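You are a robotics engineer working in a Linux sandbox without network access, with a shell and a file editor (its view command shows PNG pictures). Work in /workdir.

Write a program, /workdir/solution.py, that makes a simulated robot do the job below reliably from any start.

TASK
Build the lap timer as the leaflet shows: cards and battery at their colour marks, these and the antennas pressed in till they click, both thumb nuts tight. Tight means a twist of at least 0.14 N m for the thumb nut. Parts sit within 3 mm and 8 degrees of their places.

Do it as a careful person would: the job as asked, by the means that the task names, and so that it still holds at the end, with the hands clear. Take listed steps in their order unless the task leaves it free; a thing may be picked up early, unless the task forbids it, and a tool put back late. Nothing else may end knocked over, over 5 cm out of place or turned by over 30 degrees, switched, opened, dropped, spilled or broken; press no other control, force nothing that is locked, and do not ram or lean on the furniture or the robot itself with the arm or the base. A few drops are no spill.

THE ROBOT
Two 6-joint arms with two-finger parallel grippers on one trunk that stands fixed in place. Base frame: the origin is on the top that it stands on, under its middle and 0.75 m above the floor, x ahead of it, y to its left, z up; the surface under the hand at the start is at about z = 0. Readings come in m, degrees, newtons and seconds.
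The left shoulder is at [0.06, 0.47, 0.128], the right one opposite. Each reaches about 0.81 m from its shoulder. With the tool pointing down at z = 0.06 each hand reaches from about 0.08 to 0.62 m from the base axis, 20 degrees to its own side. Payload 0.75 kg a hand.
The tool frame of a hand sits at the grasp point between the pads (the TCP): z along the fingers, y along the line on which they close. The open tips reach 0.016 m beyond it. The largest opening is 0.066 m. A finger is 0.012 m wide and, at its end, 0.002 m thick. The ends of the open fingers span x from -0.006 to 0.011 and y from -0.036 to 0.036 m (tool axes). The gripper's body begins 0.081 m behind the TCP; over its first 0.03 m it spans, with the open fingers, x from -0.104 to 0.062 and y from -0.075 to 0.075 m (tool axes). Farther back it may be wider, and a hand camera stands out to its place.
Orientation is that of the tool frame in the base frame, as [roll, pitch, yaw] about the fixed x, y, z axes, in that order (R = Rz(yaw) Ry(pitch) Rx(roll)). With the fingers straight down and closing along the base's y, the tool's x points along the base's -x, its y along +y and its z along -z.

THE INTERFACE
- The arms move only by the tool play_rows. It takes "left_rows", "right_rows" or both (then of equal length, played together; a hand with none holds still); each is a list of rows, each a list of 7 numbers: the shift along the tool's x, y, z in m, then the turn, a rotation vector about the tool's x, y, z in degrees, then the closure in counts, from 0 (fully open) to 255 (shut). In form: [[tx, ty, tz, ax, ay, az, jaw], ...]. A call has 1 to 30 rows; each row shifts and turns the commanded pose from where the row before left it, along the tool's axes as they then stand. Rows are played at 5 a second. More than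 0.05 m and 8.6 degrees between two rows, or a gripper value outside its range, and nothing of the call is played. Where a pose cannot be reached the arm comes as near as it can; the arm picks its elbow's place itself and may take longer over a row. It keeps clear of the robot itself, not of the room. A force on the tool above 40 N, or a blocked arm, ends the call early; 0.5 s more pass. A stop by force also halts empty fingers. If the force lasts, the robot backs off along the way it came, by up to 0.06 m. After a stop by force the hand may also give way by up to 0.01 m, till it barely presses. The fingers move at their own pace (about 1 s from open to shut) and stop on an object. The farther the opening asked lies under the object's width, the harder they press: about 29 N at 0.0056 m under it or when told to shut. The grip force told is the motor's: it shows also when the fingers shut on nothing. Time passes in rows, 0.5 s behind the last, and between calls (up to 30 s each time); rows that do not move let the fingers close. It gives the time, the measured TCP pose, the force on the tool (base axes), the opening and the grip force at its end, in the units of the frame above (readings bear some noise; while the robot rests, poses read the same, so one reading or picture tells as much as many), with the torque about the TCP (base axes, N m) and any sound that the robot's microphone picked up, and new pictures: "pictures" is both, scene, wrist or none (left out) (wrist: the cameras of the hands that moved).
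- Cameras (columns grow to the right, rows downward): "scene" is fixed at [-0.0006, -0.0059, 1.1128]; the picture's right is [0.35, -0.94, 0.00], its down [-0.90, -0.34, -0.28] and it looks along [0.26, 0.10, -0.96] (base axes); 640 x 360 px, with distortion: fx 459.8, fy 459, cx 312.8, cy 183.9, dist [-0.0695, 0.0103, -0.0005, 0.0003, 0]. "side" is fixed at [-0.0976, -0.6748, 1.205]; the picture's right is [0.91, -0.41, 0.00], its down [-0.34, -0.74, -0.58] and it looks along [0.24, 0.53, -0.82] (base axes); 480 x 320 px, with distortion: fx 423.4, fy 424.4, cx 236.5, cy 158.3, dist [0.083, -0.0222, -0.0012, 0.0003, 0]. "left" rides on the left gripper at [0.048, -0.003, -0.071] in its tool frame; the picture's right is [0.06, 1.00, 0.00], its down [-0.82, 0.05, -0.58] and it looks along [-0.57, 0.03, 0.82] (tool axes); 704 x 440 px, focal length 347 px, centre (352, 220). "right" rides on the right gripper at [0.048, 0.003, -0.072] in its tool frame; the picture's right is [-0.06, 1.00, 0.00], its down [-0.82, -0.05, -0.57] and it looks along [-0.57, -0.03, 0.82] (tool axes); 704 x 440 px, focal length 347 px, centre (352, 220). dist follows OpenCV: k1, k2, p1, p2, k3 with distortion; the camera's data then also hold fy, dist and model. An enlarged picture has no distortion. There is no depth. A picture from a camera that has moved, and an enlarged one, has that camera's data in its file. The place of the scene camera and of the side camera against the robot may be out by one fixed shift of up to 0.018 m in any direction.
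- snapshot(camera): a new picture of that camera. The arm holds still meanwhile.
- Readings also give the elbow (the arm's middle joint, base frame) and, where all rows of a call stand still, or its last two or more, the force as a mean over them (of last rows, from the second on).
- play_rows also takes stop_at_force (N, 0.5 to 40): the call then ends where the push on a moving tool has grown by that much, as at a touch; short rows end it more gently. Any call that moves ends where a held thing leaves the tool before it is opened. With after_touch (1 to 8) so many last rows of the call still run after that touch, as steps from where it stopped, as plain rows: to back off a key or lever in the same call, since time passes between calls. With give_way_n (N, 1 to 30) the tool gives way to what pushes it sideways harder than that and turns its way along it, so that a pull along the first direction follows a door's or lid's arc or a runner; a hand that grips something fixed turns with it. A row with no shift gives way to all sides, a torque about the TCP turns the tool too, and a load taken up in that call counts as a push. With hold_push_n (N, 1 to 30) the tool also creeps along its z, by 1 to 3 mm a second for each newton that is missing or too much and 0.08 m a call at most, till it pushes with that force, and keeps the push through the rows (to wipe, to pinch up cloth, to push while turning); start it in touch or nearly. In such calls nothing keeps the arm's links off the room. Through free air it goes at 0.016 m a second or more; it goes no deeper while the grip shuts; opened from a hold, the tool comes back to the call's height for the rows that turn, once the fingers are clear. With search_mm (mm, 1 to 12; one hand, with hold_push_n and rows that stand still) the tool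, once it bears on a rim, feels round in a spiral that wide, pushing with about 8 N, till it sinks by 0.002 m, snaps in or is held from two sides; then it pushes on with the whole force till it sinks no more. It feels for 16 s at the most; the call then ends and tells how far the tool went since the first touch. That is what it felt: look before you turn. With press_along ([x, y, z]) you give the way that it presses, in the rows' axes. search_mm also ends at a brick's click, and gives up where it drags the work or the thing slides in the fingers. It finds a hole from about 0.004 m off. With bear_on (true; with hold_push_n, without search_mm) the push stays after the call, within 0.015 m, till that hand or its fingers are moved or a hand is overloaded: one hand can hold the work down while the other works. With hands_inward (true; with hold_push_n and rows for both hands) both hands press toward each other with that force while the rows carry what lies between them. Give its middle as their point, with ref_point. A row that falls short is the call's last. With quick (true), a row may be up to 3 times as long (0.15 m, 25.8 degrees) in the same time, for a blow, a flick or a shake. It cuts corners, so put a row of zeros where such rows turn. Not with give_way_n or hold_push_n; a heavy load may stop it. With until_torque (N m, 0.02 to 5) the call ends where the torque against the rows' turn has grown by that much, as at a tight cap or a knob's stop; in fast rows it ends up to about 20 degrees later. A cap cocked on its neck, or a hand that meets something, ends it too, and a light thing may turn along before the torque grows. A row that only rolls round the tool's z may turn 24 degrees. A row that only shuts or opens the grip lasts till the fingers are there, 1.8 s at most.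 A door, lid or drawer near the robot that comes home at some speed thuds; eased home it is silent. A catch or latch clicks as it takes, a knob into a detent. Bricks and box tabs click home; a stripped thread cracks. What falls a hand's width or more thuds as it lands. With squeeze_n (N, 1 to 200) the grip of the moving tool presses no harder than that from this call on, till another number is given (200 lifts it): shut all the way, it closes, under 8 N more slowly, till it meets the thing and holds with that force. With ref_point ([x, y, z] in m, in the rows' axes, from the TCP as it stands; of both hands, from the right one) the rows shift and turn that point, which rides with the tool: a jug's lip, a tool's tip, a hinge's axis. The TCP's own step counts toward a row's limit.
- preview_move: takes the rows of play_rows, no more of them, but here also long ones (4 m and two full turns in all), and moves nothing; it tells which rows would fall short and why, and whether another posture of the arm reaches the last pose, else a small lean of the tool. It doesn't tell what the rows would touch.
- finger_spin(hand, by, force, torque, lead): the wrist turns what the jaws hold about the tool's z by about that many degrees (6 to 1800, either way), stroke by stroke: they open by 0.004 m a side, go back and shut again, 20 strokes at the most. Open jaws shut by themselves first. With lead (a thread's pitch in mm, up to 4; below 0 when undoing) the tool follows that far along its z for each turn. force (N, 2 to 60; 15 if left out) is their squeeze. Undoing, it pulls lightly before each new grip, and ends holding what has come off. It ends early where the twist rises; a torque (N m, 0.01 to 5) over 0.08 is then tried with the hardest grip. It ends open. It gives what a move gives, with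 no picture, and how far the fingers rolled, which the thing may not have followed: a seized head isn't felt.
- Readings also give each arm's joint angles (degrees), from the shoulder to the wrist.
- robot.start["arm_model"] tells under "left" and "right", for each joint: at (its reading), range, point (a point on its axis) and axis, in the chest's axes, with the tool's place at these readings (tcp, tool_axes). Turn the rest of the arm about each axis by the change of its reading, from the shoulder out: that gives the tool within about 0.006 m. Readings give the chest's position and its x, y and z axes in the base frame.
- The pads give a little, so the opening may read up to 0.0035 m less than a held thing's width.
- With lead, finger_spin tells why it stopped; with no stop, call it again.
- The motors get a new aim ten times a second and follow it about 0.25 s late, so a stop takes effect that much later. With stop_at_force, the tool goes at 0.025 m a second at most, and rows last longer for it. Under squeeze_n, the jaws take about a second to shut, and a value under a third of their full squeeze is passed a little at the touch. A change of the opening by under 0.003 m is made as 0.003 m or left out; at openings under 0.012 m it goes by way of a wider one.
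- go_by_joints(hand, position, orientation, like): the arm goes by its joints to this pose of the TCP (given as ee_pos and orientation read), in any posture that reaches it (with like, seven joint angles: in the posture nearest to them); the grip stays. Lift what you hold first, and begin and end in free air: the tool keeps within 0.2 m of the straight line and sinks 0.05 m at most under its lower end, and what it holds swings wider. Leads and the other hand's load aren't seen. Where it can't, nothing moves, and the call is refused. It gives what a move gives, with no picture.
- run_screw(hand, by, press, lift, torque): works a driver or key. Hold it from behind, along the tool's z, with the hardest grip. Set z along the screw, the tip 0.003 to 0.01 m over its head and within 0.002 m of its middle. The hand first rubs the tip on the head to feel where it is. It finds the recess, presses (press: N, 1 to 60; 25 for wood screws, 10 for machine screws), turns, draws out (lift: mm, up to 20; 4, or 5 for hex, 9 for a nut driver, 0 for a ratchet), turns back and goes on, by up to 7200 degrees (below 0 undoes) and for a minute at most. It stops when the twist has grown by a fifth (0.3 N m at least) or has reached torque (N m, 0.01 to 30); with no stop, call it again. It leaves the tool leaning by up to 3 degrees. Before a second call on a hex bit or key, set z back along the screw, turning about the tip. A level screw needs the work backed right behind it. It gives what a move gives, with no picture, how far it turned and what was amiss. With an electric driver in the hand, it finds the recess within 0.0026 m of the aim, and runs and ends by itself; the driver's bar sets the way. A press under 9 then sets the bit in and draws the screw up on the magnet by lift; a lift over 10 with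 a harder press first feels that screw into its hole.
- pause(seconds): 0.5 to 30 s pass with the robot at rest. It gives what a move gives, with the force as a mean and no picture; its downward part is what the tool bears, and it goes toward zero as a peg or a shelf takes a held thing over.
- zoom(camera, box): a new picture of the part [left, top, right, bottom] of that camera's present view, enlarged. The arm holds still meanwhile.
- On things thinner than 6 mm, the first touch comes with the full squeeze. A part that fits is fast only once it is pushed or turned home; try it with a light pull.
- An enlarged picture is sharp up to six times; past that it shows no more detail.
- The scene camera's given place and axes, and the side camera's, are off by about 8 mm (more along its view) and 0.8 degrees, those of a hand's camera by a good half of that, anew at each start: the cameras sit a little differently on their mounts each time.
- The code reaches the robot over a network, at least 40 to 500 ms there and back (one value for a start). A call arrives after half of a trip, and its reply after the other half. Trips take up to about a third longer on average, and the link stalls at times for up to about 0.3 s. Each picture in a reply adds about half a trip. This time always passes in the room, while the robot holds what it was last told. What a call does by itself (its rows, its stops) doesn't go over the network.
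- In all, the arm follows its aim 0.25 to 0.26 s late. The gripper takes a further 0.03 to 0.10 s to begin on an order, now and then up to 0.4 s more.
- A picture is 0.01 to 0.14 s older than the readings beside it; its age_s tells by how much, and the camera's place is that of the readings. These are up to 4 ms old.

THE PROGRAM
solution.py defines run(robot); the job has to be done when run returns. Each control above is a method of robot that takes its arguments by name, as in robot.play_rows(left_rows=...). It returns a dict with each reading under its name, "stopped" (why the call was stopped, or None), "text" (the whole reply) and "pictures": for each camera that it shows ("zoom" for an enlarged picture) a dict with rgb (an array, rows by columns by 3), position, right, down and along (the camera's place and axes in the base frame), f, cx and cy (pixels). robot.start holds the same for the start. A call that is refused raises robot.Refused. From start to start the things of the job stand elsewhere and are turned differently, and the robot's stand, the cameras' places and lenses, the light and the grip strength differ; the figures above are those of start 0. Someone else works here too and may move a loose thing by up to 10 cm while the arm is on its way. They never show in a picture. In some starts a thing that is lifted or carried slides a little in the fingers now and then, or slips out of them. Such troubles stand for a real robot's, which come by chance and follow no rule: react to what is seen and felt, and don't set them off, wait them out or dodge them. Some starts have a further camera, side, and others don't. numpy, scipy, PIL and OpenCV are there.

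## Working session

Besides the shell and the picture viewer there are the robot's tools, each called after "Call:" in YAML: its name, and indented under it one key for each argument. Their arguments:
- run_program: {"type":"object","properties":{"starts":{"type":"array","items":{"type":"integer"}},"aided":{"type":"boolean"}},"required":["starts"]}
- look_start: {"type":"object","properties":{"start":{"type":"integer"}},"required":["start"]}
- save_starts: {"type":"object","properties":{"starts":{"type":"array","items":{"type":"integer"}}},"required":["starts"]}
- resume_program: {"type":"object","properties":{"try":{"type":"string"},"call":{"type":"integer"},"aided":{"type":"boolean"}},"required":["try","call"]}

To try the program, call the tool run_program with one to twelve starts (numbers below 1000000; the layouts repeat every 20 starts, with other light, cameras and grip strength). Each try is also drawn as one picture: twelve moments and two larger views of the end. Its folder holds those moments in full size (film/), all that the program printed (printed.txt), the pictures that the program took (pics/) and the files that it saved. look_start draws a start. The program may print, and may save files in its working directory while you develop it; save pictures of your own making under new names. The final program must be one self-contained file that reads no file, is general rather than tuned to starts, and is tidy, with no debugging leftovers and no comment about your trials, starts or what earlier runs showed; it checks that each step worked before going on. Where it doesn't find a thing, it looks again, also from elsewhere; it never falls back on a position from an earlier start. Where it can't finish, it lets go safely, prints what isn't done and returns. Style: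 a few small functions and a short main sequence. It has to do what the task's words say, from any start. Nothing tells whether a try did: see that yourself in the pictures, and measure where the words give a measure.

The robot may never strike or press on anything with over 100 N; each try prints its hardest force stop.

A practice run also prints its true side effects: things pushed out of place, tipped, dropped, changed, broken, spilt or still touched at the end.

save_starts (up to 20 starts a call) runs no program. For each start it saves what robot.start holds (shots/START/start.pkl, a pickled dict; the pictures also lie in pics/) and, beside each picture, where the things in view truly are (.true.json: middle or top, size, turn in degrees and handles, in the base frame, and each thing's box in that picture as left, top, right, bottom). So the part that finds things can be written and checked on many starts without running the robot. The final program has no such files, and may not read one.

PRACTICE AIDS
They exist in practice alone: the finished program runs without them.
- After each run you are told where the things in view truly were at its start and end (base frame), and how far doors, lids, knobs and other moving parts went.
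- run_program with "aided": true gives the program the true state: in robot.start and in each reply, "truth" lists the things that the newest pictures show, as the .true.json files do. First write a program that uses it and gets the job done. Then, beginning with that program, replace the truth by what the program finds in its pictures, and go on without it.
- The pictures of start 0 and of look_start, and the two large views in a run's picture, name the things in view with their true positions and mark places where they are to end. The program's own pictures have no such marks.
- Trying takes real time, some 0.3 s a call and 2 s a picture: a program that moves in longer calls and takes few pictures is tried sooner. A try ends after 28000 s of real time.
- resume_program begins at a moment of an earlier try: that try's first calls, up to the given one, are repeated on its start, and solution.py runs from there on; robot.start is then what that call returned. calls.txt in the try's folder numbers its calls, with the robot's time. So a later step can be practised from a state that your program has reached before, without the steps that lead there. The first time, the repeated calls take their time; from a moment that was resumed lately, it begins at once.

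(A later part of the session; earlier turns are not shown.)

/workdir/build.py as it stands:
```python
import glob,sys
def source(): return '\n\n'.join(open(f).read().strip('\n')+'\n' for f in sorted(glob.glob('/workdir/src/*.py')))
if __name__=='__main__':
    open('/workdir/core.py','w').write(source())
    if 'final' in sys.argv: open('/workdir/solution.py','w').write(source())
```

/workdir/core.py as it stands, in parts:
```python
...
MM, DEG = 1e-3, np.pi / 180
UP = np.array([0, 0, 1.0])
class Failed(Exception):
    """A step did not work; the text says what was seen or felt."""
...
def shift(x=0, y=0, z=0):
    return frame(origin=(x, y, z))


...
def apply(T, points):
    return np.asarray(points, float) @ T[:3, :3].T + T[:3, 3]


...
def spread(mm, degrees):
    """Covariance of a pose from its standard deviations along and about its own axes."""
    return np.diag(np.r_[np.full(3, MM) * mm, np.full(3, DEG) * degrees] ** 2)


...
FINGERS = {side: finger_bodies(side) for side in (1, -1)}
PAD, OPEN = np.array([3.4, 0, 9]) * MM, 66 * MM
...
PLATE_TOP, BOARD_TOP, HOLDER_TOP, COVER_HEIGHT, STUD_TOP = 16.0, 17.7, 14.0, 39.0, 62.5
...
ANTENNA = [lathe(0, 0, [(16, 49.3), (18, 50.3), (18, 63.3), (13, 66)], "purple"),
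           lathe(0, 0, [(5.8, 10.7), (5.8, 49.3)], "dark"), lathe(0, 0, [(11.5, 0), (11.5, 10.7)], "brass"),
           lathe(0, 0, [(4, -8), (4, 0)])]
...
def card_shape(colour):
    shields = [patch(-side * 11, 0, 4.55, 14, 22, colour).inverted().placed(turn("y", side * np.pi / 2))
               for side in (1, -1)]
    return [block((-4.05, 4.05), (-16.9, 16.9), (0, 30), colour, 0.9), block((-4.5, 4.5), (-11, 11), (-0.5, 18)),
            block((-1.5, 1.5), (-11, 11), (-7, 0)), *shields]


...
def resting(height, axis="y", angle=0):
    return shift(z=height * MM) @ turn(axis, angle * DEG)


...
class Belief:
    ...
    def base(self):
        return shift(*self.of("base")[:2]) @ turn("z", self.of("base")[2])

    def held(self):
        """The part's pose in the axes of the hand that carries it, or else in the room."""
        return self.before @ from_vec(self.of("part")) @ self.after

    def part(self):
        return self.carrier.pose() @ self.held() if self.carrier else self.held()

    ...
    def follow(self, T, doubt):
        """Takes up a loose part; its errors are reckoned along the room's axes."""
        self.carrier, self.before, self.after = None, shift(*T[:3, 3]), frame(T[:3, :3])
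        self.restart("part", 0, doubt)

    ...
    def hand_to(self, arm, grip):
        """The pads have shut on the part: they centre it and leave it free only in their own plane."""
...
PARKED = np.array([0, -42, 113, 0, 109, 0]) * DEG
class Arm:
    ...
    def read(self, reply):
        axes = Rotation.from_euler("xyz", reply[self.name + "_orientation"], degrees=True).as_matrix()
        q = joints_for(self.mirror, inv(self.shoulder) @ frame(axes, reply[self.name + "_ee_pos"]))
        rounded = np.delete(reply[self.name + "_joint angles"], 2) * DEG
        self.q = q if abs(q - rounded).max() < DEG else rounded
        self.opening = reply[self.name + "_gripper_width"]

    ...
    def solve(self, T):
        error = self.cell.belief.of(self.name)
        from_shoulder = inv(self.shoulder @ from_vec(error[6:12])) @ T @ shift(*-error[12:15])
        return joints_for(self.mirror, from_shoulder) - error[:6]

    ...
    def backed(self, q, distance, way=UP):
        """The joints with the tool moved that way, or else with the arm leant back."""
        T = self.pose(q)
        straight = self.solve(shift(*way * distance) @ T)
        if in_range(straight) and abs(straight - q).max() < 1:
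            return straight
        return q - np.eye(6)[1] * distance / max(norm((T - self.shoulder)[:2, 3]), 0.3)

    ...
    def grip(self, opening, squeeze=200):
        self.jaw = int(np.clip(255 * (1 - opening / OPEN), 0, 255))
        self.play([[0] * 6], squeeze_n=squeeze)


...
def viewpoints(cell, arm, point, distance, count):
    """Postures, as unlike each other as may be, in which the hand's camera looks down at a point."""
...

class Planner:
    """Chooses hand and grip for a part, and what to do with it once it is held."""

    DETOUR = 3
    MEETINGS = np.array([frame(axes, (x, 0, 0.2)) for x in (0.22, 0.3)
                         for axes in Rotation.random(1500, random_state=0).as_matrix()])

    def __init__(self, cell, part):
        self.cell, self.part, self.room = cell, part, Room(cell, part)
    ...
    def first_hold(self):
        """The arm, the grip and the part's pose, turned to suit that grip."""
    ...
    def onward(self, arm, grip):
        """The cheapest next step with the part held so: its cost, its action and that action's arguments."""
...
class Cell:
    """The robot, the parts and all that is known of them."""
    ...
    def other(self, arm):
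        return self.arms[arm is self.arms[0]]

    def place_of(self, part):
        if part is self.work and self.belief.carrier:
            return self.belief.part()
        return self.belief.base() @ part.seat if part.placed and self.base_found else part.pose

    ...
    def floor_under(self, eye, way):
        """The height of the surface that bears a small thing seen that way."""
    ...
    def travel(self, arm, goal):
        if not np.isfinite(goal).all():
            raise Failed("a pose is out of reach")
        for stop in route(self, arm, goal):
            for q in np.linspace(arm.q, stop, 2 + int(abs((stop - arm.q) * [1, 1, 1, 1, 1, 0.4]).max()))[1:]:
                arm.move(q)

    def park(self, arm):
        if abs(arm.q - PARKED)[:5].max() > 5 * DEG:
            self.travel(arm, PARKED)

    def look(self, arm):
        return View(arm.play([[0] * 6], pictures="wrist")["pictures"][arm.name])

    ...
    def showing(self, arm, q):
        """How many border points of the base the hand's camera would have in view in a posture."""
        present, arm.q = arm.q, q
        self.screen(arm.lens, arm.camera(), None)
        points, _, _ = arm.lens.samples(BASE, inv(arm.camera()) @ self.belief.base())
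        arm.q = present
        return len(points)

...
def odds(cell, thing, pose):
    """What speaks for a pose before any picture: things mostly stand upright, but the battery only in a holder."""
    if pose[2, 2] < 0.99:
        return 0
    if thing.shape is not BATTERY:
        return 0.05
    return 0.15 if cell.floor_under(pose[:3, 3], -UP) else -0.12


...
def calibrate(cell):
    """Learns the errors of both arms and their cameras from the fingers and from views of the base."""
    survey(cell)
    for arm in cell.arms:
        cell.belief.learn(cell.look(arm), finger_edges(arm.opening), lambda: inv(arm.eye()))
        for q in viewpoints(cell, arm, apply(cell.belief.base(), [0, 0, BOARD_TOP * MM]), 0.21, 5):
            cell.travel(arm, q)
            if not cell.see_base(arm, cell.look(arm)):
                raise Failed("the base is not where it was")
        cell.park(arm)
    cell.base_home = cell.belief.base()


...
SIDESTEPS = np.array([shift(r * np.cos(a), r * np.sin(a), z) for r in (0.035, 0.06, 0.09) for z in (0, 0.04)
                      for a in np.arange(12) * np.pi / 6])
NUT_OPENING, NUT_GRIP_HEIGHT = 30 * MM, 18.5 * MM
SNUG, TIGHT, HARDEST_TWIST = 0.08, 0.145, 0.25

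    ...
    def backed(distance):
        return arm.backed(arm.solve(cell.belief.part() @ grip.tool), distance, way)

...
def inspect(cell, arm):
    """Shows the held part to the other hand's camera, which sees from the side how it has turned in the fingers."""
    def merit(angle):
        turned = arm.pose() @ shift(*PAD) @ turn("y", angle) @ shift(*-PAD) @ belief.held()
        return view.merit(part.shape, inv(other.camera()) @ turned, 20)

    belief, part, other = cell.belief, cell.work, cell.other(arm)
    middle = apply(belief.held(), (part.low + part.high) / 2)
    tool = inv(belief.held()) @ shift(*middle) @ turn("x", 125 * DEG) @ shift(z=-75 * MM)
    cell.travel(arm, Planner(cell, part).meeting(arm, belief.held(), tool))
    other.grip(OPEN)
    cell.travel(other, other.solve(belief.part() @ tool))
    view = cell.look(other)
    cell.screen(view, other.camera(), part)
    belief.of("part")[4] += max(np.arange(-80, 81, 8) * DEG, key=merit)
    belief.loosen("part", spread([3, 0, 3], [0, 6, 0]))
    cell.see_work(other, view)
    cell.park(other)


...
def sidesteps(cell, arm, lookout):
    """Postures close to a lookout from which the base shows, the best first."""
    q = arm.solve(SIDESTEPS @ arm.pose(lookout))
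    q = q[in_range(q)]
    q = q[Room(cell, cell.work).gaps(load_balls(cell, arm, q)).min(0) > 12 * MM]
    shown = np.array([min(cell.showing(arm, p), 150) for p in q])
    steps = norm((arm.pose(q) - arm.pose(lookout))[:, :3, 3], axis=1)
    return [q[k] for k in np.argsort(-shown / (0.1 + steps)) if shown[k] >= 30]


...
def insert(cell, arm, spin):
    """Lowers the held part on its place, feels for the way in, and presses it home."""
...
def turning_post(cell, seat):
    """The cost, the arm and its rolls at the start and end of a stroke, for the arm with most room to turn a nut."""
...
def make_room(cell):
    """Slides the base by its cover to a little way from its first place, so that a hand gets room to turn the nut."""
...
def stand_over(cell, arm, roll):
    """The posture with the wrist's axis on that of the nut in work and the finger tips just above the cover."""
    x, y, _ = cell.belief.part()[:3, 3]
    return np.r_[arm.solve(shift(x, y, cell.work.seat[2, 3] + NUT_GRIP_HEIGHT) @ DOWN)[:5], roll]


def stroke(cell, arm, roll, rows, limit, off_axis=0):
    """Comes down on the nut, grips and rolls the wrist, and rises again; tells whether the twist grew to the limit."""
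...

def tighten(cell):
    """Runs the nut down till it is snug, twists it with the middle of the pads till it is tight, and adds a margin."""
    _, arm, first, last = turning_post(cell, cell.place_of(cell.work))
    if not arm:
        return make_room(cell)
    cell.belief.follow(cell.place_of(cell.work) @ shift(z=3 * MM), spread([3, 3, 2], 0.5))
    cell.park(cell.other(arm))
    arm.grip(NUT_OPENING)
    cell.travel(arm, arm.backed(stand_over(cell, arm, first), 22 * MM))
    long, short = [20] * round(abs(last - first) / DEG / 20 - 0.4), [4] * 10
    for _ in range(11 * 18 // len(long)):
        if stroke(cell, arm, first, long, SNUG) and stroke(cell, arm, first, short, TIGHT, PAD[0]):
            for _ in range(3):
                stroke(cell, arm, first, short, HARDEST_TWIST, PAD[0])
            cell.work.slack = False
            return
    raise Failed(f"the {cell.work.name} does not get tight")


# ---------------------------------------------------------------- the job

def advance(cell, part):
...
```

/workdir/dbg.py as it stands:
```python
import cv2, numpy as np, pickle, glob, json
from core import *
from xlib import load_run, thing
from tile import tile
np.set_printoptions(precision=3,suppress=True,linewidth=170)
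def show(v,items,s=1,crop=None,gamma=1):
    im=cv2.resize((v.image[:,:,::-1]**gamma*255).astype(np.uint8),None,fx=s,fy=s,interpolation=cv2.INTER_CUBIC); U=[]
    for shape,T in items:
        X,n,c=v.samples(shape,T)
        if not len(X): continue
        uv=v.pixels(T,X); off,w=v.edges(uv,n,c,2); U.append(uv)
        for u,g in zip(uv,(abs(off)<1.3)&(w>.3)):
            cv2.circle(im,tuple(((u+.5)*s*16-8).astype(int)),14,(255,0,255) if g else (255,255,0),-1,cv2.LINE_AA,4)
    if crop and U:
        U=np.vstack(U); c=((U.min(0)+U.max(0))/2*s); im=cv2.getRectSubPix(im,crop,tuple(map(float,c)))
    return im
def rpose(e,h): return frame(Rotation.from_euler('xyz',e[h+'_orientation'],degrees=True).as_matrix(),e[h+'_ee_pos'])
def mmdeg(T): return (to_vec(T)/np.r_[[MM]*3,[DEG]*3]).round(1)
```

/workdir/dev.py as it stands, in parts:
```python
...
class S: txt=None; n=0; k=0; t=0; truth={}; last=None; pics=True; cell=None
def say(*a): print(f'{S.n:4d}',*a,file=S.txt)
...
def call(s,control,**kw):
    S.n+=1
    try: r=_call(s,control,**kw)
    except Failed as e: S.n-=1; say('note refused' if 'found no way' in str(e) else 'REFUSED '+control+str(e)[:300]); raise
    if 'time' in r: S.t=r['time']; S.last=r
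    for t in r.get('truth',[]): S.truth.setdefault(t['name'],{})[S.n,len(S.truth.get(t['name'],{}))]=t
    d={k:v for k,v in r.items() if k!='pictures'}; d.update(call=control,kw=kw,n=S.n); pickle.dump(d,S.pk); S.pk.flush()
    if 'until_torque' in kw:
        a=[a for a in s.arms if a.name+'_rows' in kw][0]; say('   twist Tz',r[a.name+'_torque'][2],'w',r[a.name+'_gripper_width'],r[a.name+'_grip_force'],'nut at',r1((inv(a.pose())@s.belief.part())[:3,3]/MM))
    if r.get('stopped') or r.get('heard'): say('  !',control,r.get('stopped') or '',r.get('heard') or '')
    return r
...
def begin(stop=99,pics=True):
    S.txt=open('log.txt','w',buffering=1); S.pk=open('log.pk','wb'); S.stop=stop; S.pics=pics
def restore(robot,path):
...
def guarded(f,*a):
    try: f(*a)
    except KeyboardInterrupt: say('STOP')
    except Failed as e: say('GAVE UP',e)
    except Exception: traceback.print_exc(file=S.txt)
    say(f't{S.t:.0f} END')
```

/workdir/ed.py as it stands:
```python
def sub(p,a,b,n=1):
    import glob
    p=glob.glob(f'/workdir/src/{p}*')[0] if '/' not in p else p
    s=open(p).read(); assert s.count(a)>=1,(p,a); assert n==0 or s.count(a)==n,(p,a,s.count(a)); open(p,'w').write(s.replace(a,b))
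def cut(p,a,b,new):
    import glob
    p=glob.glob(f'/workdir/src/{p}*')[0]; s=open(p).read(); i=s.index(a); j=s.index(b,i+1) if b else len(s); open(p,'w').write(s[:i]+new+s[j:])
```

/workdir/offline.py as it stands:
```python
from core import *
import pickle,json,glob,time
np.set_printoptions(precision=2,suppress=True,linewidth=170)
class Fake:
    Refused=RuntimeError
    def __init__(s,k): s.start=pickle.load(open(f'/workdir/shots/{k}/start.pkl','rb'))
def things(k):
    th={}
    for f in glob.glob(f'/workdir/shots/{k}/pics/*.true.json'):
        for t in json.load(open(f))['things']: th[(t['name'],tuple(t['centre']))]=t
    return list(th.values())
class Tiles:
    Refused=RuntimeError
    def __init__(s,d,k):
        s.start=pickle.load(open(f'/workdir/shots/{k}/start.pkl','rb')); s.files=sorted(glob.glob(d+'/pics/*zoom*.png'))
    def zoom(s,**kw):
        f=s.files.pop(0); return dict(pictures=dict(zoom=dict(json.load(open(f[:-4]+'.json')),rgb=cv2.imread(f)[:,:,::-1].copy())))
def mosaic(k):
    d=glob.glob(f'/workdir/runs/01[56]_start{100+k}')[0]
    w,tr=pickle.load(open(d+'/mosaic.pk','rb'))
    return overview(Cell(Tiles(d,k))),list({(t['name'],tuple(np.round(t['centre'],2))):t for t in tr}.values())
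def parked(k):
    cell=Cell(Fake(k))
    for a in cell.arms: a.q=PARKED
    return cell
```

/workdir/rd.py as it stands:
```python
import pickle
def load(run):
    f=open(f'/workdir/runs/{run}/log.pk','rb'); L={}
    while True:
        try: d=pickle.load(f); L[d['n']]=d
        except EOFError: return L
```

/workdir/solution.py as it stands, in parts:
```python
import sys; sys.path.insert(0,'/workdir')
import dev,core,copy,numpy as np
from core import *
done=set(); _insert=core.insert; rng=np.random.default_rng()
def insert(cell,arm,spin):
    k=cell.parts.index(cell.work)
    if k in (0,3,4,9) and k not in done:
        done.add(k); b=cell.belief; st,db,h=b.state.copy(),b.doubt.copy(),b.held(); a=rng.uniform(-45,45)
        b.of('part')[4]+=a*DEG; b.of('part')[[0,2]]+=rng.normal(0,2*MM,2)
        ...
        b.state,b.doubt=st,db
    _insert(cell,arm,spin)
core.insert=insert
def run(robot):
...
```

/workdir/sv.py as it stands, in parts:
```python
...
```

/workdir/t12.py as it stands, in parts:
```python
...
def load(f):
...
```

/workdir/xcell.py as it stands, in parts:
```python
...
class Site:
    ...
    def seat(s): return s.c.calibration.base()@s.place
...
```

```bash
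cd /workdir
grep -n CHECKPOINT runs/035_start299/log.txt | cut -c1-50 | tr '\n' ';'; cat > x36.py <<'E'
import sys; sys.path.insert(0,'/workdir')
import dev,core,numpy as np
from core import *
from dev import say,S
def yaw():
    tr=S.last.get('truth',[]); b=[t for t in tr if t['name']=='timer base']; n=[t for t in tr if t['name']=='thumb nut' and t['centre'][2]>.05]
    P=S.cell.belief.part()[:3,3]; n=min(n,key=lambda t:norm(t['centre']-P)); return (n['yaw']-b[0]['yaw']+180)%360-180,b[0]['yaw']
def body(robot):
    cell=S.cell=dev.restore(robot,'035_start299/ck_n6.pk'); cell.work=cell.parts[6]
    _, arm, first, last = turning_post(cell, cell.place_of(cell.work))
    cell.belief.follow(cell.place_of(cell.work) @ shift(z=3 * MM), spread([3, 3, 2], 0.5))
    cell.park(cell.other(arm)); arm.grip(NUT_OPENING)
    cell.travel(arm, arm.backed(stand_over(cell, arm, first), 22 * MM))
    def st(tag,rows,limit,off=PAD[0],roll=first):
        r=core.stroke(cell,arm,roll,rows,limit,off); cell.look(arm); say('RES',tag,r,*yaw()); return r
    for _ in range(12):
        if st('long',[20]*16,SNUG,0): break
    st('undo',[-5]*12,1,roll=0)
    play=arm.play
    def slow(rows,**k):
        if 'until_torque' not in k: return play(rows,**k)
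        for r in rows:
            rep=play([r],pictures='wrist'); say('RAMP roll %.1f'%(arm.q[5]/DEG),'Tz',rep[arm.name+'_torque'][2],'w',rep[arm.name+'_gripper_width'],*yaw())
        return rep
    arm.play=slow; st('ramp',[3]*28,1); del arm.play
    for _ in range(3): st('check.135',[4]*10,.135)
    for _ in range(5): st('slow',[4]*10,.4)
    for _ in range(3): st('medium',[10]*6,.4)
    for _ in range(3): st('fast',[20]*3,.4)
    for _ in range(2): st('slow',[4]*10,.4)
    arm.play=slow; st('back',[-2]*12,1,roll=0); del arm.play
def run(robot):
    dev.begin(); dev.guarded(body,robot)
E
cp x36.py solution.py
```

```text
20:  60 t115 CHECKPOINT 0;39: 107 t221 CHECKPOINT 1;65: 168 t315 CHECKPOINT 2;84: 217 t385 CHECKPOINT 3;103: 263 t472 CHECKPOINT 4;217: 508 t898 CHECKPOINT 5;246: 583 t1014 CHECKPOINT 6;270: 637 t1090 CHECKPOINT n6;389: 869 t1450 CHECKPOINT n6;427: 945 t1594 CHECKPOINT 7;451: 999 t1668 CHECKPOINT n7;521:1127 t1899 CHECKPOINT 8;538:1159 t1948 CHECKPOINT 9;558:1198 t2008 CHECKPOINT 10;576:1233 t2060 CHECKPOINT 11;
```

Call:
resume_program:
  try: "035_start299"
  call: 869
  aided: true

```text
start 299: the program ran to its end; ended at 1883 s after 291 calls; force stops 0; side effects: none; picture: runs/036_start299/film.png
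truly, at the start (base frame, m): timer base middle [0.321, -0.101, 0.031], turned -164.0 degrees; timer cover middle [0.523, 0.127, 0.02], turned -3.0 degrees; receiver card middle [0.265, 0.18, 0.026], turned 171.0 degrees; receiver card middle [0.277, 0.254, 0.025], turned 170.0 degrees; receiver card middle [0.258, 0.142, 0.026], turned 171.0 degrees; receiver card middle [0.271, 0.217, 0.025], turned 171.0 degrees; timer battery middle [0.152, -0.066, 0.011], turned 113.0 degrees; thumb nut middle [0.263, -0.282, 0.007], turned -57.0 degrees; thumb nut middle [0.168, -0.401, 0.007], turned -121.0 degrees; antenna middle [0.358, -0.253, 0.043], turned -162.0 degrees; antenna middle [0.372, -0.299, 0.043], turned -162.0 degrees; antenna middle [0.387, -0.344, 0.043], turned -162.0 degrees; antenna middle [0.402, -0.39, 0.043], turned -162.0 degrees; antenna holder middle [0.38, -0.321, 0.007], turned -72.0 degrees; card holder middle [0.267, 0.176, 0.007], turned -99.0 degrees; leaflet middle [0.609, -0.221, 0.133], turned -93.0 degrees
truly, at the end (base frame, m): timer base middle [0.324, -0.118, 0.031], turned -172.0 degrees; timer cover middle [0.321, -0.1, 0.036], turned -172.0 degrees; receiver card middle [0.401, -0.088, 0.029], turned -83.0 degrees; receiver card middle [0.365, -0.093, 0.029], turned 97.0 degrees; receiver card middle [0.33, -0.098, 0.029], turned 98.0 degrees; receiver card middle [0.294, -0.103, 0.029], turned -82.0 degrees; timer battery middle [0.264, -0.104, 0.029], turned 95.0 degrees; thumb nut middle [0.433, -0.084, 0.061], turned -173.0 degrees; thumb nut middle [0.168, -0.401, 0.007], turned -121.0 degrees; antenna middle [0.358, -0.253, 0.043], turned -162.0 degrees; antenna middle [0.372, -0.299, 0.043], turned -162.0 degrees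; antenna middle [0.387, -0.344, 0.043], turned -162.0 degrees; antenna middle [0.402, -0.39, 0.043], turned -162.0 degrees; leaflet middle [0.609, -0.221, 0.133], turned -93.0 degrees; antenna holder middle [0.38, -0.321, 0.007], turned -72.0 degrees; cracked boom middle [0.268, 0.541, 0.024], turned -82.0 degrees
```

```bash
cd /workdir; grep -E "RES|RAMP|twist|FAILED|Error|GAVE" runs/036_start299/log.txt | cut -c1-90
```

```text
 882    twist Tz -0.08 w 0.0131 23.5 nut at -10.5 -0.5 16.5
 886 RES long True 10.0 -166.0
 895    twist Tz -0.21 w 0.0186 24.3 nut at 5.2 0.2 15.8
 899 RES undo False 12.0 -166.0
 908 RAMP roll -157.5 Tz 0.28 w 0.0186 12.0 -166.0
 909 RAMP roll -154.8 Tz 0.28 w 0.0186 11.0 -166.0
 910 RAMP roll -151.7 Tz 0.3 w 0.0186 11.0 -166.0
 911 RAMP roll -148.6 Tz 0.27 w 0.0186 10.0 -166.0
 912 RAMP roll -145.4 Tz 0.24 w 0.0186 10.0 -166.0
 913 RAMP roll -142.6 Tz 0.23 w 0.0189 10.0 -166.0
 914 RAMP roll -139.5 Tz 0.22 w 0.0186 9.0 -166.0
 915 RAMP roll -136.8 Tz 0.2 w 0.0189 9.0 -166.0
 916 RAMP roll -133.5 Tz 0.23 w 0.0189 9.0 -166.0
 917 RAMP roll -130.7 Tz 0.24 w 0.0189 9.0 -166.0
 918 RAMP roll -127.7 Tz 0.27 w 0.0189 9.0 -167.0
 919 RAMP roll -124.7 Tz 0.28 w 0.0186 9.0 -167.0
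 920 RAMP roll -121.8 Tz 0.27 w 0.0189 9.0 -167.0
 921 RAMP roll -118.5 Tz 0.19 w 0.0186 8.0 -167.0
 922 RAMP roll -115.5 Tz 0.2 w 0.0186 8.0 -167.0
 923 RAMP roll -112.5 Tz 0.21 w 0.0186 8.0 -167.0
 924 RAMP roll -109.6 Tz 0.24 w 0.0186 8.0 -167.0
 925 RAMP roll -106.7 Tz 0.24 w 0.0186 8.0 -167.0
 926 RAMP roll -103.6 Tz 0.28 w 0.0186 7.0 -167.0
 927 RAMP roll -100.7 Tz 0.31 w 0.0186 7.0 -167.0
 928 RAMP roll -97.5 Tz 0.28 w 0.0186 6.0 -167.0
 929 RAMP roll -94.3 Tz 0.27 w 0.0186 6.0 -167.0
 930 RAMP roll -91.6 Tz 0.29 w 0.0189 5.0 -167.0
 931 RAMP roll -88.4 Tz 0.2 w 0.0186 5.0 -167.0
 932 RAMP roll -85.5 Tz 0.21 w 0.0189 6.0 -168.0
 933 RAMP roll -82.4 Tz 0.28 w 0.0189 6.0 -168.0
 934 RAMP roll -79.7 Tz 0.25 w 0.0189 5.0 -168.0
 935 RAMP roll -76.8 Tz 0.33 w 0.0189 5.0 -168.0
 939 RES ramp False 5.0 -168.0
 948    twist Tz -0.16 w 0.0186 24.3 nut at 3.9 -1.5 15.9
 952 RES check.135 True 4.0 -168.0
 960    twist Tz -0.16 w 0.0186 24.1 nut at 3.8 0.0 16.7
 964 RES check.135 True 4.0 -168.0
 972    twist Tz -0.16 w 0.0186 23.8 nut at 4.7 0.3 15.2
 976 RES check.135 True 3.0 -168.0
 984    twist Tz 0.27 w 0.0189 24.2 nut at 5.7 -0.8 17.0
 988 RES slow False 2.0 -168.0
 996    twist Tz 0.27 w 0.0189 23.9 nut at 2.7 -0.2 17.4
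1000 RES slow False 1.0 -168.0
1008    twist Tz 0.23 w 0.0189 23.8 nut at 3.5 0.2 17.6
1012 RES slow False 0.0 -168.0
1020    twist Tz 0.26 w 0.0189 23.9 nut at 3.1 0.2 18.2
1024 RES slow False -1.0 -168.0
1032    twist Tz 0.22 w 0.0189 24.5 nut at 5.0 -1.2 15.9
1036 RES slow False -1.0 -169.0
1044    twist Tz 0.21 w 0.0186 24.1 nut at 4.5 -2.1 18.0
1048 RES medium False -2.0 -169.0
1057    twist Tz 0.22 w 0.0186 23.8 nut at 5.4 -1.7 18.8
1061 RES medium False -2.0 -170.0
1069    twist Tz 0.18 w 0.0186 24.1 nut at 4.6 -2.4 15.7
1073 RES medium False -2.0 -171.0
1081    twist Tz 0.2 w 0.0186 24.0 nut at 6.2 -1.6 17.4
1085 RES fast False -3.0 -171.0
1093    twist Tz 0.21 w 0.0186 23.7 nut at 5.1 -1.3 17.4
1097 RES fast False -3.0 -172.0
1105    twist Tz 0.23 w 0.0186 24.0 nut at 7.7 -0.5 17.1
1109 RES fast False -3.0 -172.0
1121    twist Tz 0.21 w 0.0186 24.2 nut at 5.5 -1.3 17.1
1125 RES slow False -4.0 -172.0
1133    twist Tz 0.22 w 0.0186 24.7 nut at 4.6 -0.7 15.9
1137 RES slow False -5.0 -172.0
1145 RAMP roll -1.6 Tz -0.22 w 0.0186 -5.0 -172.0
1146 RAMP roll -3.5 Tz -0.23 w 0.0186 -5.0 -172.0
1147 RAMP roll -5.5 Tz -0.25 w 0.0186 -4.0 -172.0
1148 RAMP roll -7.3 Tz -0.24 w 0.0186 -4.0 -172.0
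1149 RAMP roll -9.5 Tz -0.24 w 0.0182 -3.0 -172.0
1150 RAMP roll -11.7 Tz -0.23 w 0.0186 -3.0 -172.0
1151 RAMP roll -13.4 Tz -0.27 w 0.0186 -2.0 -172.0
1152 RAMP roll -15.3 Tz -0.2 w 0.0186 -2.0 -172.0
1153 RAMP roll -17.6 Tz -0.22 w 0.0186 -2.0 -172.0
1154 RAMP roll -19.2 Tz -0.16 w 0.0186 -1.0 -172.0
1155 RAMP roll -21.4 Tz -0.17 w 0.0186 -1.0 -172.0
1156 RAMP roll -23.4 Tz -0.23 w 0.0186 -1.0 -172.0
1160 RES back False -1.0 -172.0
```

```bash
cd /workdir
python3 - <<'E'
from ed import *
sub('9_','SNUG, TIGHT, HARDEST_TWIST = 0.08, 0.145, 0.25','SNUG, TIGHT, HARDEST_TWIST = 0.08, (0.145, 0.145, 0.14, 0.13), 0.25')
cut('9_','def tighten(cell):',None,'''def tighten(cell):
    """Runs the nut down till it is snug, twists it with the middle of the pads till it is tight, and adds a margin.

    A weak grip slips at about the twist that is asked for; the slow strokes then make the nut creep on past it."""
    _, arm, first, last = turning_post(cell, cell.place_of(cell.work))
    if not arm:
        return make_room(cell)
    cell.belief.follow(cell.place_of(cell.work) @ shift(z=3 * MM), spread([3, 3, 2], 0.5))
    cell.park(cell.other(arm))
    arm.grip(NUT_OPENING)
    cell.travel(arm, arm.backed(stand_over(cell, arm, first), 22 * MM))
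    twist = functools.partial(stroke, cell, arm, first)
    long, short, slow = [20] * round(abs(last - first) / DEG / 20 - 0.4), [4] * 10, [1.4] * 30
    for _ in range(11 * 18 // len(long)):
        if twist(long, SNUG) and any(twist(short, limit, PAD[0]) for limit in TIGHT):
            for _ in range(3):
                twist(slow, HARDEST_TWIST, PAD[0])
            cell.work.slack = False
            return
    raise Failed(f"the {cell.work.name} does not get tight")
''')
E
python3 build.py; python3 sv.py 035_start299 ba 255 510; awk '$1>=296 && $1<=362' runs/035_start299/log.txt | sed 's/note refused//g' | grep -E "see|shut|FAILED|TAKE|INSERT" | cut -c1-120; awk '$1>=439 && $1<=508' runs/035_start299/log.txt | grep -E "see|shut|FAILED|TAKE|INSERT|HAND" | cut -c1-120; ls runs/035_start299/d03[1-5]*part.jpg runs/035_start299/d04[5-9]*part.jpg;  awk '$1>=965 && $1<=1015' runs/035_start297/log.txt | grep -E "see|shut|FAILED|TAKE|INSERT|SET" | cut -c1-120
```

```text
    263 TAKE battery left w44 tilt0 at 145.4 -71.1 11.0
    279 HAND_OVER
    313 INSERT
    316 FAILED stopped (right hand): the held thing left
330 ba(225,-109) TRUE (228,-107,29 t90 y106)
    330 TAKE battery right w44 tilt0 at 225.0 -108.6 16.0
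    345 INSERT
    439 FAILED the battery sinks beside its place
452 ba(188,-470) TRUE (248,-105,29 t90 y106) (248,-105,67 t90 y106)
    460 HAND_OVER
    489 INSERT
    508 TAKE cover left w58 tilt15 at 525.3 128.5 0.0
 300    shut 20.8
 311    see part 152/168   -0.3 1.4 -0.2 0.5 -0.0 0.0 | res -0.2 -0.1 -0.1 -0.1 -0.0 0.0
 313 t555 INSERT 
 316 FAILED stopped (right hand): the held thing left the tool; the commanded pose is now the measured one
 330    see base 550/768   -1.2 0.2 -2.8 0.2 0.2 0.1 | res -0.8 0.2 -2.0 0.1 0.1 0.0
 330 t569 TAKE battery right w44 tilt0 at 225.0 -108.6 16.0
 334    see part 87/138  J0 -2.2 1.6 -1.6 1.5 2.7 1.2 | res 0.4 -0.1 -1.5 1.3 2.4 0.1
 338    see part 92/161  J0 1.4 -0.1 -3.5 1.2 0.8 0.1 | res 1.0 -0.2 -3.2 1.0 0.8 0.0
 343    shut 42.9
 345 t620 INSERT 
 347    see part 80/144  J0 0.7 0.2 -3.2 -1.7 1.1 -1.1 | res 0.6 -0.0 -1.5 -1.7 0.7 -1.1
 347    see base 70/92   0.1 0.3 0.7 0.0 -0.0 -0.1 | res 0.1 -0.0 0.5 0.0 -0.0 -0.0
 439 FAILED the battery sinks beside its place
 452    see base 577/768   -1.1 0.1 -2.2 0.1 0.1 0.1 | res -0.7 0.2 -1.7 0.0 0.1 0.0
 458    see part 129/165   4.9 -0.3 1.7 -0.1 7.5 -0.5 | res 0.1 0.1 -0.1 -0.1 1.3 -0.4
 460 t819 HAND_OVER 
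 463    see part 160/198   0.1 -0.2 -0.2 0.2 2.6 -0.1 | res 0.1 -0.0 0.0 0.3 1.0 -0.1
 467    see part 117/132   -0.3 0.1 -0.0 -0.2 1.0 -0.0 | res -0.0 0.1 -0.1 -0.2 0.5 -0.0
 476    see part 135/153   0.2 -0.2 0.6 -0.2 0.8 0.1 | res 0.0 -0.2 0.3 -0.2 0.6 0.1
 485    shut 20.8
 489 t871 INSERT 
 491    see part 148/161   -0.1 -0.1 -0.1 -0.1 0.4 -0.2 | res -0.0 0.0 -0.0 -0.0 0.3 -0.2
 491    see base 137/179   0.4 0.4 0.0 -0.0 -0.0 -0.1 | res 0.0 0.0 0.0 -0.0 -0.0 -0.0
 508 t898 TAKE cover left w58 tilt15 at 525.3 128.5 0.0
runs/035_start299/d0311_part.jpg
runs/035_start299/d0334_part.jpg
runs/035_start299/d0338_part.jpg
runs/035_start299/d0347_part.jpg
runs/035_start299/d0458_part.jpg
runs/035_start299/d0463_part.jpg
runs/035_start299/d0467_part.jpg
runs/035_start299/d0476_part.jpg
runs/035_start299/d0491_part.jpg
 969 t1282 TAKE antenna 4 right w18 tilt30 at 398.7 -314.5 14.0
 973    see part 83/90   -0.8 -0.9 -0.4 -0.0 0.1 -0.3 | res 0.2 -0.0 -0.4 -0.0 0.1 -0.0
 977    see part 140/150   0.4 0.3 -0.2 -0.0 -0.2 0.4 | res 0.1 0.1 -0.2 -0.0 -0.2 0.0
 982    shut 16.6
 984 t1302 INSERT 
 984 FAILED there is no view of the base
 996    see base 690/714   -0.2 -0.1 0.4 -0.0 0.1 -0.0 | res -0.0 -0.1 0.3 -0.0 0.0 -0.0
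1002    see part 96/107   -0.2 -1.1 -0.2 -0.5 -0.3 0.0 | res 0.1 -1.0 0.5 -0.4 -0.1 -0.0
1004 t1349 SET_DOWN 
1008    see part 143/167   -0.0 0.2 0.8 0.1 -0.0 0.0 | res -0.3 0.0 0.5 -0.0 0.1 0.0
1013    see part 0/133 BAD J0 -0.0 0.0 0.0 -0.0 -0.0 0.0 | res -0.0 0.0 0.0 -0.0 -0.0 0.0
1013 FAILED the antenna 4 is not where it was
```

```bash
cd /workdir && python3 - <<'E'
from ed import *
sub('8_','''    return 0.15 if cell.floor_under(pose[:3, 3], -UP) else -0.12''','''    return 0.15 if np.isclose(cell.floor_under(pose[:3, 3], -UP), HOLDER_TOP * MM) else -0.12''')
sub('9_','np.arange(-80, 81, 8)','np.arange(-96, 97, 8)')
sub('9_','''    """Postures close to a lookout from which the base shows, the best first."""
    q = arm.solve(SIDESTEPS @ arm.pose(lookout))
''','''    """Postures from which the base shows, those first that show much and are close to a lookout."""
    q = np.array([*arm.solve(SIDESTEPS @ arm.pose(lookout)), *base_views(cell, arm, 12)])
''')
sub('8_','''        for q in viewpoints(cell, arm, apply(cell.belief.base(), [0, 0, BOARD_TOP * MM]), 0.21, 5):''','''        for q in base_views(cell, arm, 5):''')
sub('6_','''class Planner:''','''def base_views(cell, arm, count):
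    return viewpoints(cell, arm, apply(cell.belief.base(), [0, 0, BOARD_TOP * MM]), 0.21, count)


class Planner:''')
E
python3 build.py; cat > t24.py <<'E'
from offline import *
cell,n,t=pickle.load(open('runs/035_start297/ck_11.pk','rb')); part=cell.parts[11]; cell.work=part
for p,f in zip(cell.parts,Cell(Fake(0)).parts): p.shape=f.shape
arm,g,pose=Planner(cell,part).first_hold(); cell.grip=g; b=cell.belief
cell.other(arm).q=PARKED; b.follow(pose,spread(1,1)); arm.q=arm.solve(pose@g.tool); arm.opening=g.width; b.hand_to(arm,g); part.pose=None
c,act,(a,spin)=Planner(cell,part).onward(arm,g)
look=arm.backed(arm.solve(b.base()@shift(z=part.rim+part.hover)@part.seat@spin@inv(b.held())),15*MM)
print(arm.name,c,(look/DEG).round(),cell.showing(arm,look))
for q in sidesteps(cell,arm,look): print(cell.showing(arm,q),((arm.pose(q)-arm.pose(look))[:3,3]/MM).round())
E
python3 t24.py; python3 - <<'E'
import glob,collections,numpy as np
S=collections.defaultdict(list)
for d in sorted(glob.glob('/workdir/runs/03[125]*')):
    k=None
    for l in open(d+'/log.txt'):
        w=l.split()
        if 'TAKE' in l: k=[x for x in('card','battery','cover','nut','antenna') if x in l][0]; i=0
        elif len(w)>1 and w[1] in('shut','FAILED'): k=None
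        elif k and w[1:2]==['see']:
            a,b=map(int,w[3].split('/')); S[k,i].append((round(a/b,2),d[-3:]+':'+w[0],w[3])); i+=1
for k,v in sorted(S.items()): print(k,len(v),'median',np.median([x[0] for x in v]),' '.join(f'{a}@{b}' for a,b,c in sorted(v)[:5]))
E
```

```text
right 2.3764515184177664 [ 55.  40.  56.  11.  55. -18.] 0
65 [-70. -36.  22.]
49 [-54.  -9.  21.]
67 [-118.   -8.   23.]
34 [-116.  -26.   22.]
('antenna', 0) 109 median 0.91 0.71@255:869 0.71@294:816 0.73@255:740 0.74@281:891 0.75@255:825
('antenna', 1) 109 median 0.91 0.72@255:874 0.73@283:797 0.75@255:744 0.78@256:917 0.78@288:856
('battery', 0) 35 median 0.79 0.0@256:203 0.14@227:234 0.14@253:217 0.59@247:220 0.63@299:334
('battery', 1) 31 median 0.79 0.57@299:338 0.63@239:246 0.7@233:211 0.72@224:241 0.72@297:223
('card', 0) 131 median 0.96 0.57@232:1069 0.67@230:97 0.69@227:159 0.7@228:136 0.7@233:135
('card', 1) 131 median 0.94 0.5@232:1074 0.63@299:227 0.69@233:140 0.69@239:151 0.71@230:102
('cover', 0) 40 median 1.0 0.09@231:278 0.87@255:284 0.92@256:288 0.94@292:414 0.97@230:264
('cover', 1) 39 median 1.0 0.81@255:289 0.93@292:418 0.95@231:298 0.97@230:268 0.97@256:292
('nut', 0) 75 median 0.96 0.24@227:476 0.33@227:385 0.35@227:438 0.37@230:757 0.37@230:908
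('nut', 1) 67 median 0.94 0.23@227:422 0.34@227:369 0.39@227:459 0.67@244:612 0.68@231:406
```

```bash
cd /workdir
python3 build.py final && awk 'length>120{print FILENAME": "FNR": "length}' solution.py; python3 -m pyflakes solution.py 2>/dev/null; python3 - <<'E'
import ast,re,collections
s=open('/workdir/solution.py').read(); t=ast.parse(s)
names=[n.name for n in ast.walk(t) if isinstance(n,(ast.FunctionDef,ast.ClassDef))]+[x.id for n in t.body if isinstance(n,ast.Assign) for x in ast.walk(n.targets[0]) if isinstance(x,ast.Name)]
print([n for n in names if len(re.findall(r'\b'+n+r'\b',s))<2], len(s.splitlines()))
E
OMP_NUM_THREADS=1 python3 t6.py 17 13 | cut -c1-330; cp solution.py keep/solution_037.py
```

```text
solution.py: 518: 121
solution.py: 546: 123
solution.py: 861: 121
solution.py: 1089: 121
[] 1677
17 55s 363 55 re:Lw34t0q95 ye:Lw34t0q88 bl:Lw34t0q80 or:Lw34t0q70 ba:Lw44t15q73 co:Lw58t0P132>t0g16 th:Rw20t15>t15g3Tl320 th:Rw20t15P141P144>t15g2Tr320 an:Rw18t30cP103q70 an:Rw18t30cP64q71 an:Rw18t30cP64q70 an:Rw18t30cP64q67
13 34s 378 55 re:Lw34t0q76 ye:Lw34t0q81 bl:Lw34t0q85 or:Lw34t0q88 ba:Lw44t0Rw22t39cq74 co:Lw58t0P144>t0g16 th:Rw20t15P144P145>t15g2Tl320 th:Rw20t15>t15g2SLIDELw58t0[30. 17.]Tl195 an:Rw18t0q65 an:Rw18t0q74 an:Rw18t0q80 an:Rw18t0q84
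```

```bash
cd /workdir && for n in 518 546 861 1089; do sed -n ${n}p solution.py; done
```

```text
    looks = colour + " card", card_shape(colour), [resting(HOLDER_TOP), resting(4.5, "y", 90)], 2, (colour, 22, 0, 0, 17)
    looks = f"antenna {number + 1}", ANTENNA, [resting(HOLDER_TOP), resting(5.75, "y", 86.3)], 12, ("purple", 19, 0, 0, 57)
        q = np.vstack([np.linspace(a, b, 2 + int(abs(b - a).max() / (3 * DEG))) for a, b in zip([start] + stops, stops)])
        things = [(arm.pose() @ shift(y=side * arm.opening / 2), FINGERS[side]) for arm in self.arms for side in (1, -1)]
```

```bash
cd /workdir && python3 - <<'E'
from ed import *
sub('4_','''    looks = colour + " card", card_shape(colour), [resting(HOLDER_TOP), resting(4.5, "y", 90)], 2, (colour, 22, 0, 0, 17)
''','''    rests = [resting(HOLDER_TOP), resting(4.5, "y", 90)]
    looks = colour + " card", card_shape(colour), rests, 2, (colour, 22, 0, 0, 17)
''')
sub('4_','''    looks = f"antenna {number + 1}", ANTENNA, [resting(HOLDER_TOP), resting(5.75, "y", 86.3)], 12, ("purple", 19, 0, 0, 57)
''','''    rests = [resting(HOLDER_TOP), resting(5.75, "y", 86.3)]
    looks = f"antenna {number + 1}", ANTENNA, rests, 12, ("purple", 19, 0, 0, 57)
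''')
sub('6_','''        q = np.vstack([np.linspace(a, b, 2 + int(abs(b - a).max() / (3 * DEG))) for a, b in zip([start] + stops, stops)])
''','''        legs = zip([start] + stops, stops)
        q = np.vstack([np.linspace(a, b, 2 + int(abs(b - a).max() / (3 * DEG))) for a, b in legs])
''')
sub('7_','''        things = [(arm.pose() @ shift(y=side * arm.opening / 2), FINGERS[side]) for arm in self.arms for side in (1, -1)]
''','''        things = [(arm.pose() @ shift(y=side * arm.opening / 2), FINGERS[side])
                  for arm in self.arms for side in (1, -1)]
''')
E
python3 build.py final && cp solution.py keep/solution_037.py && awk 'length>120' solution.py | wc -l
```

```text
0
```

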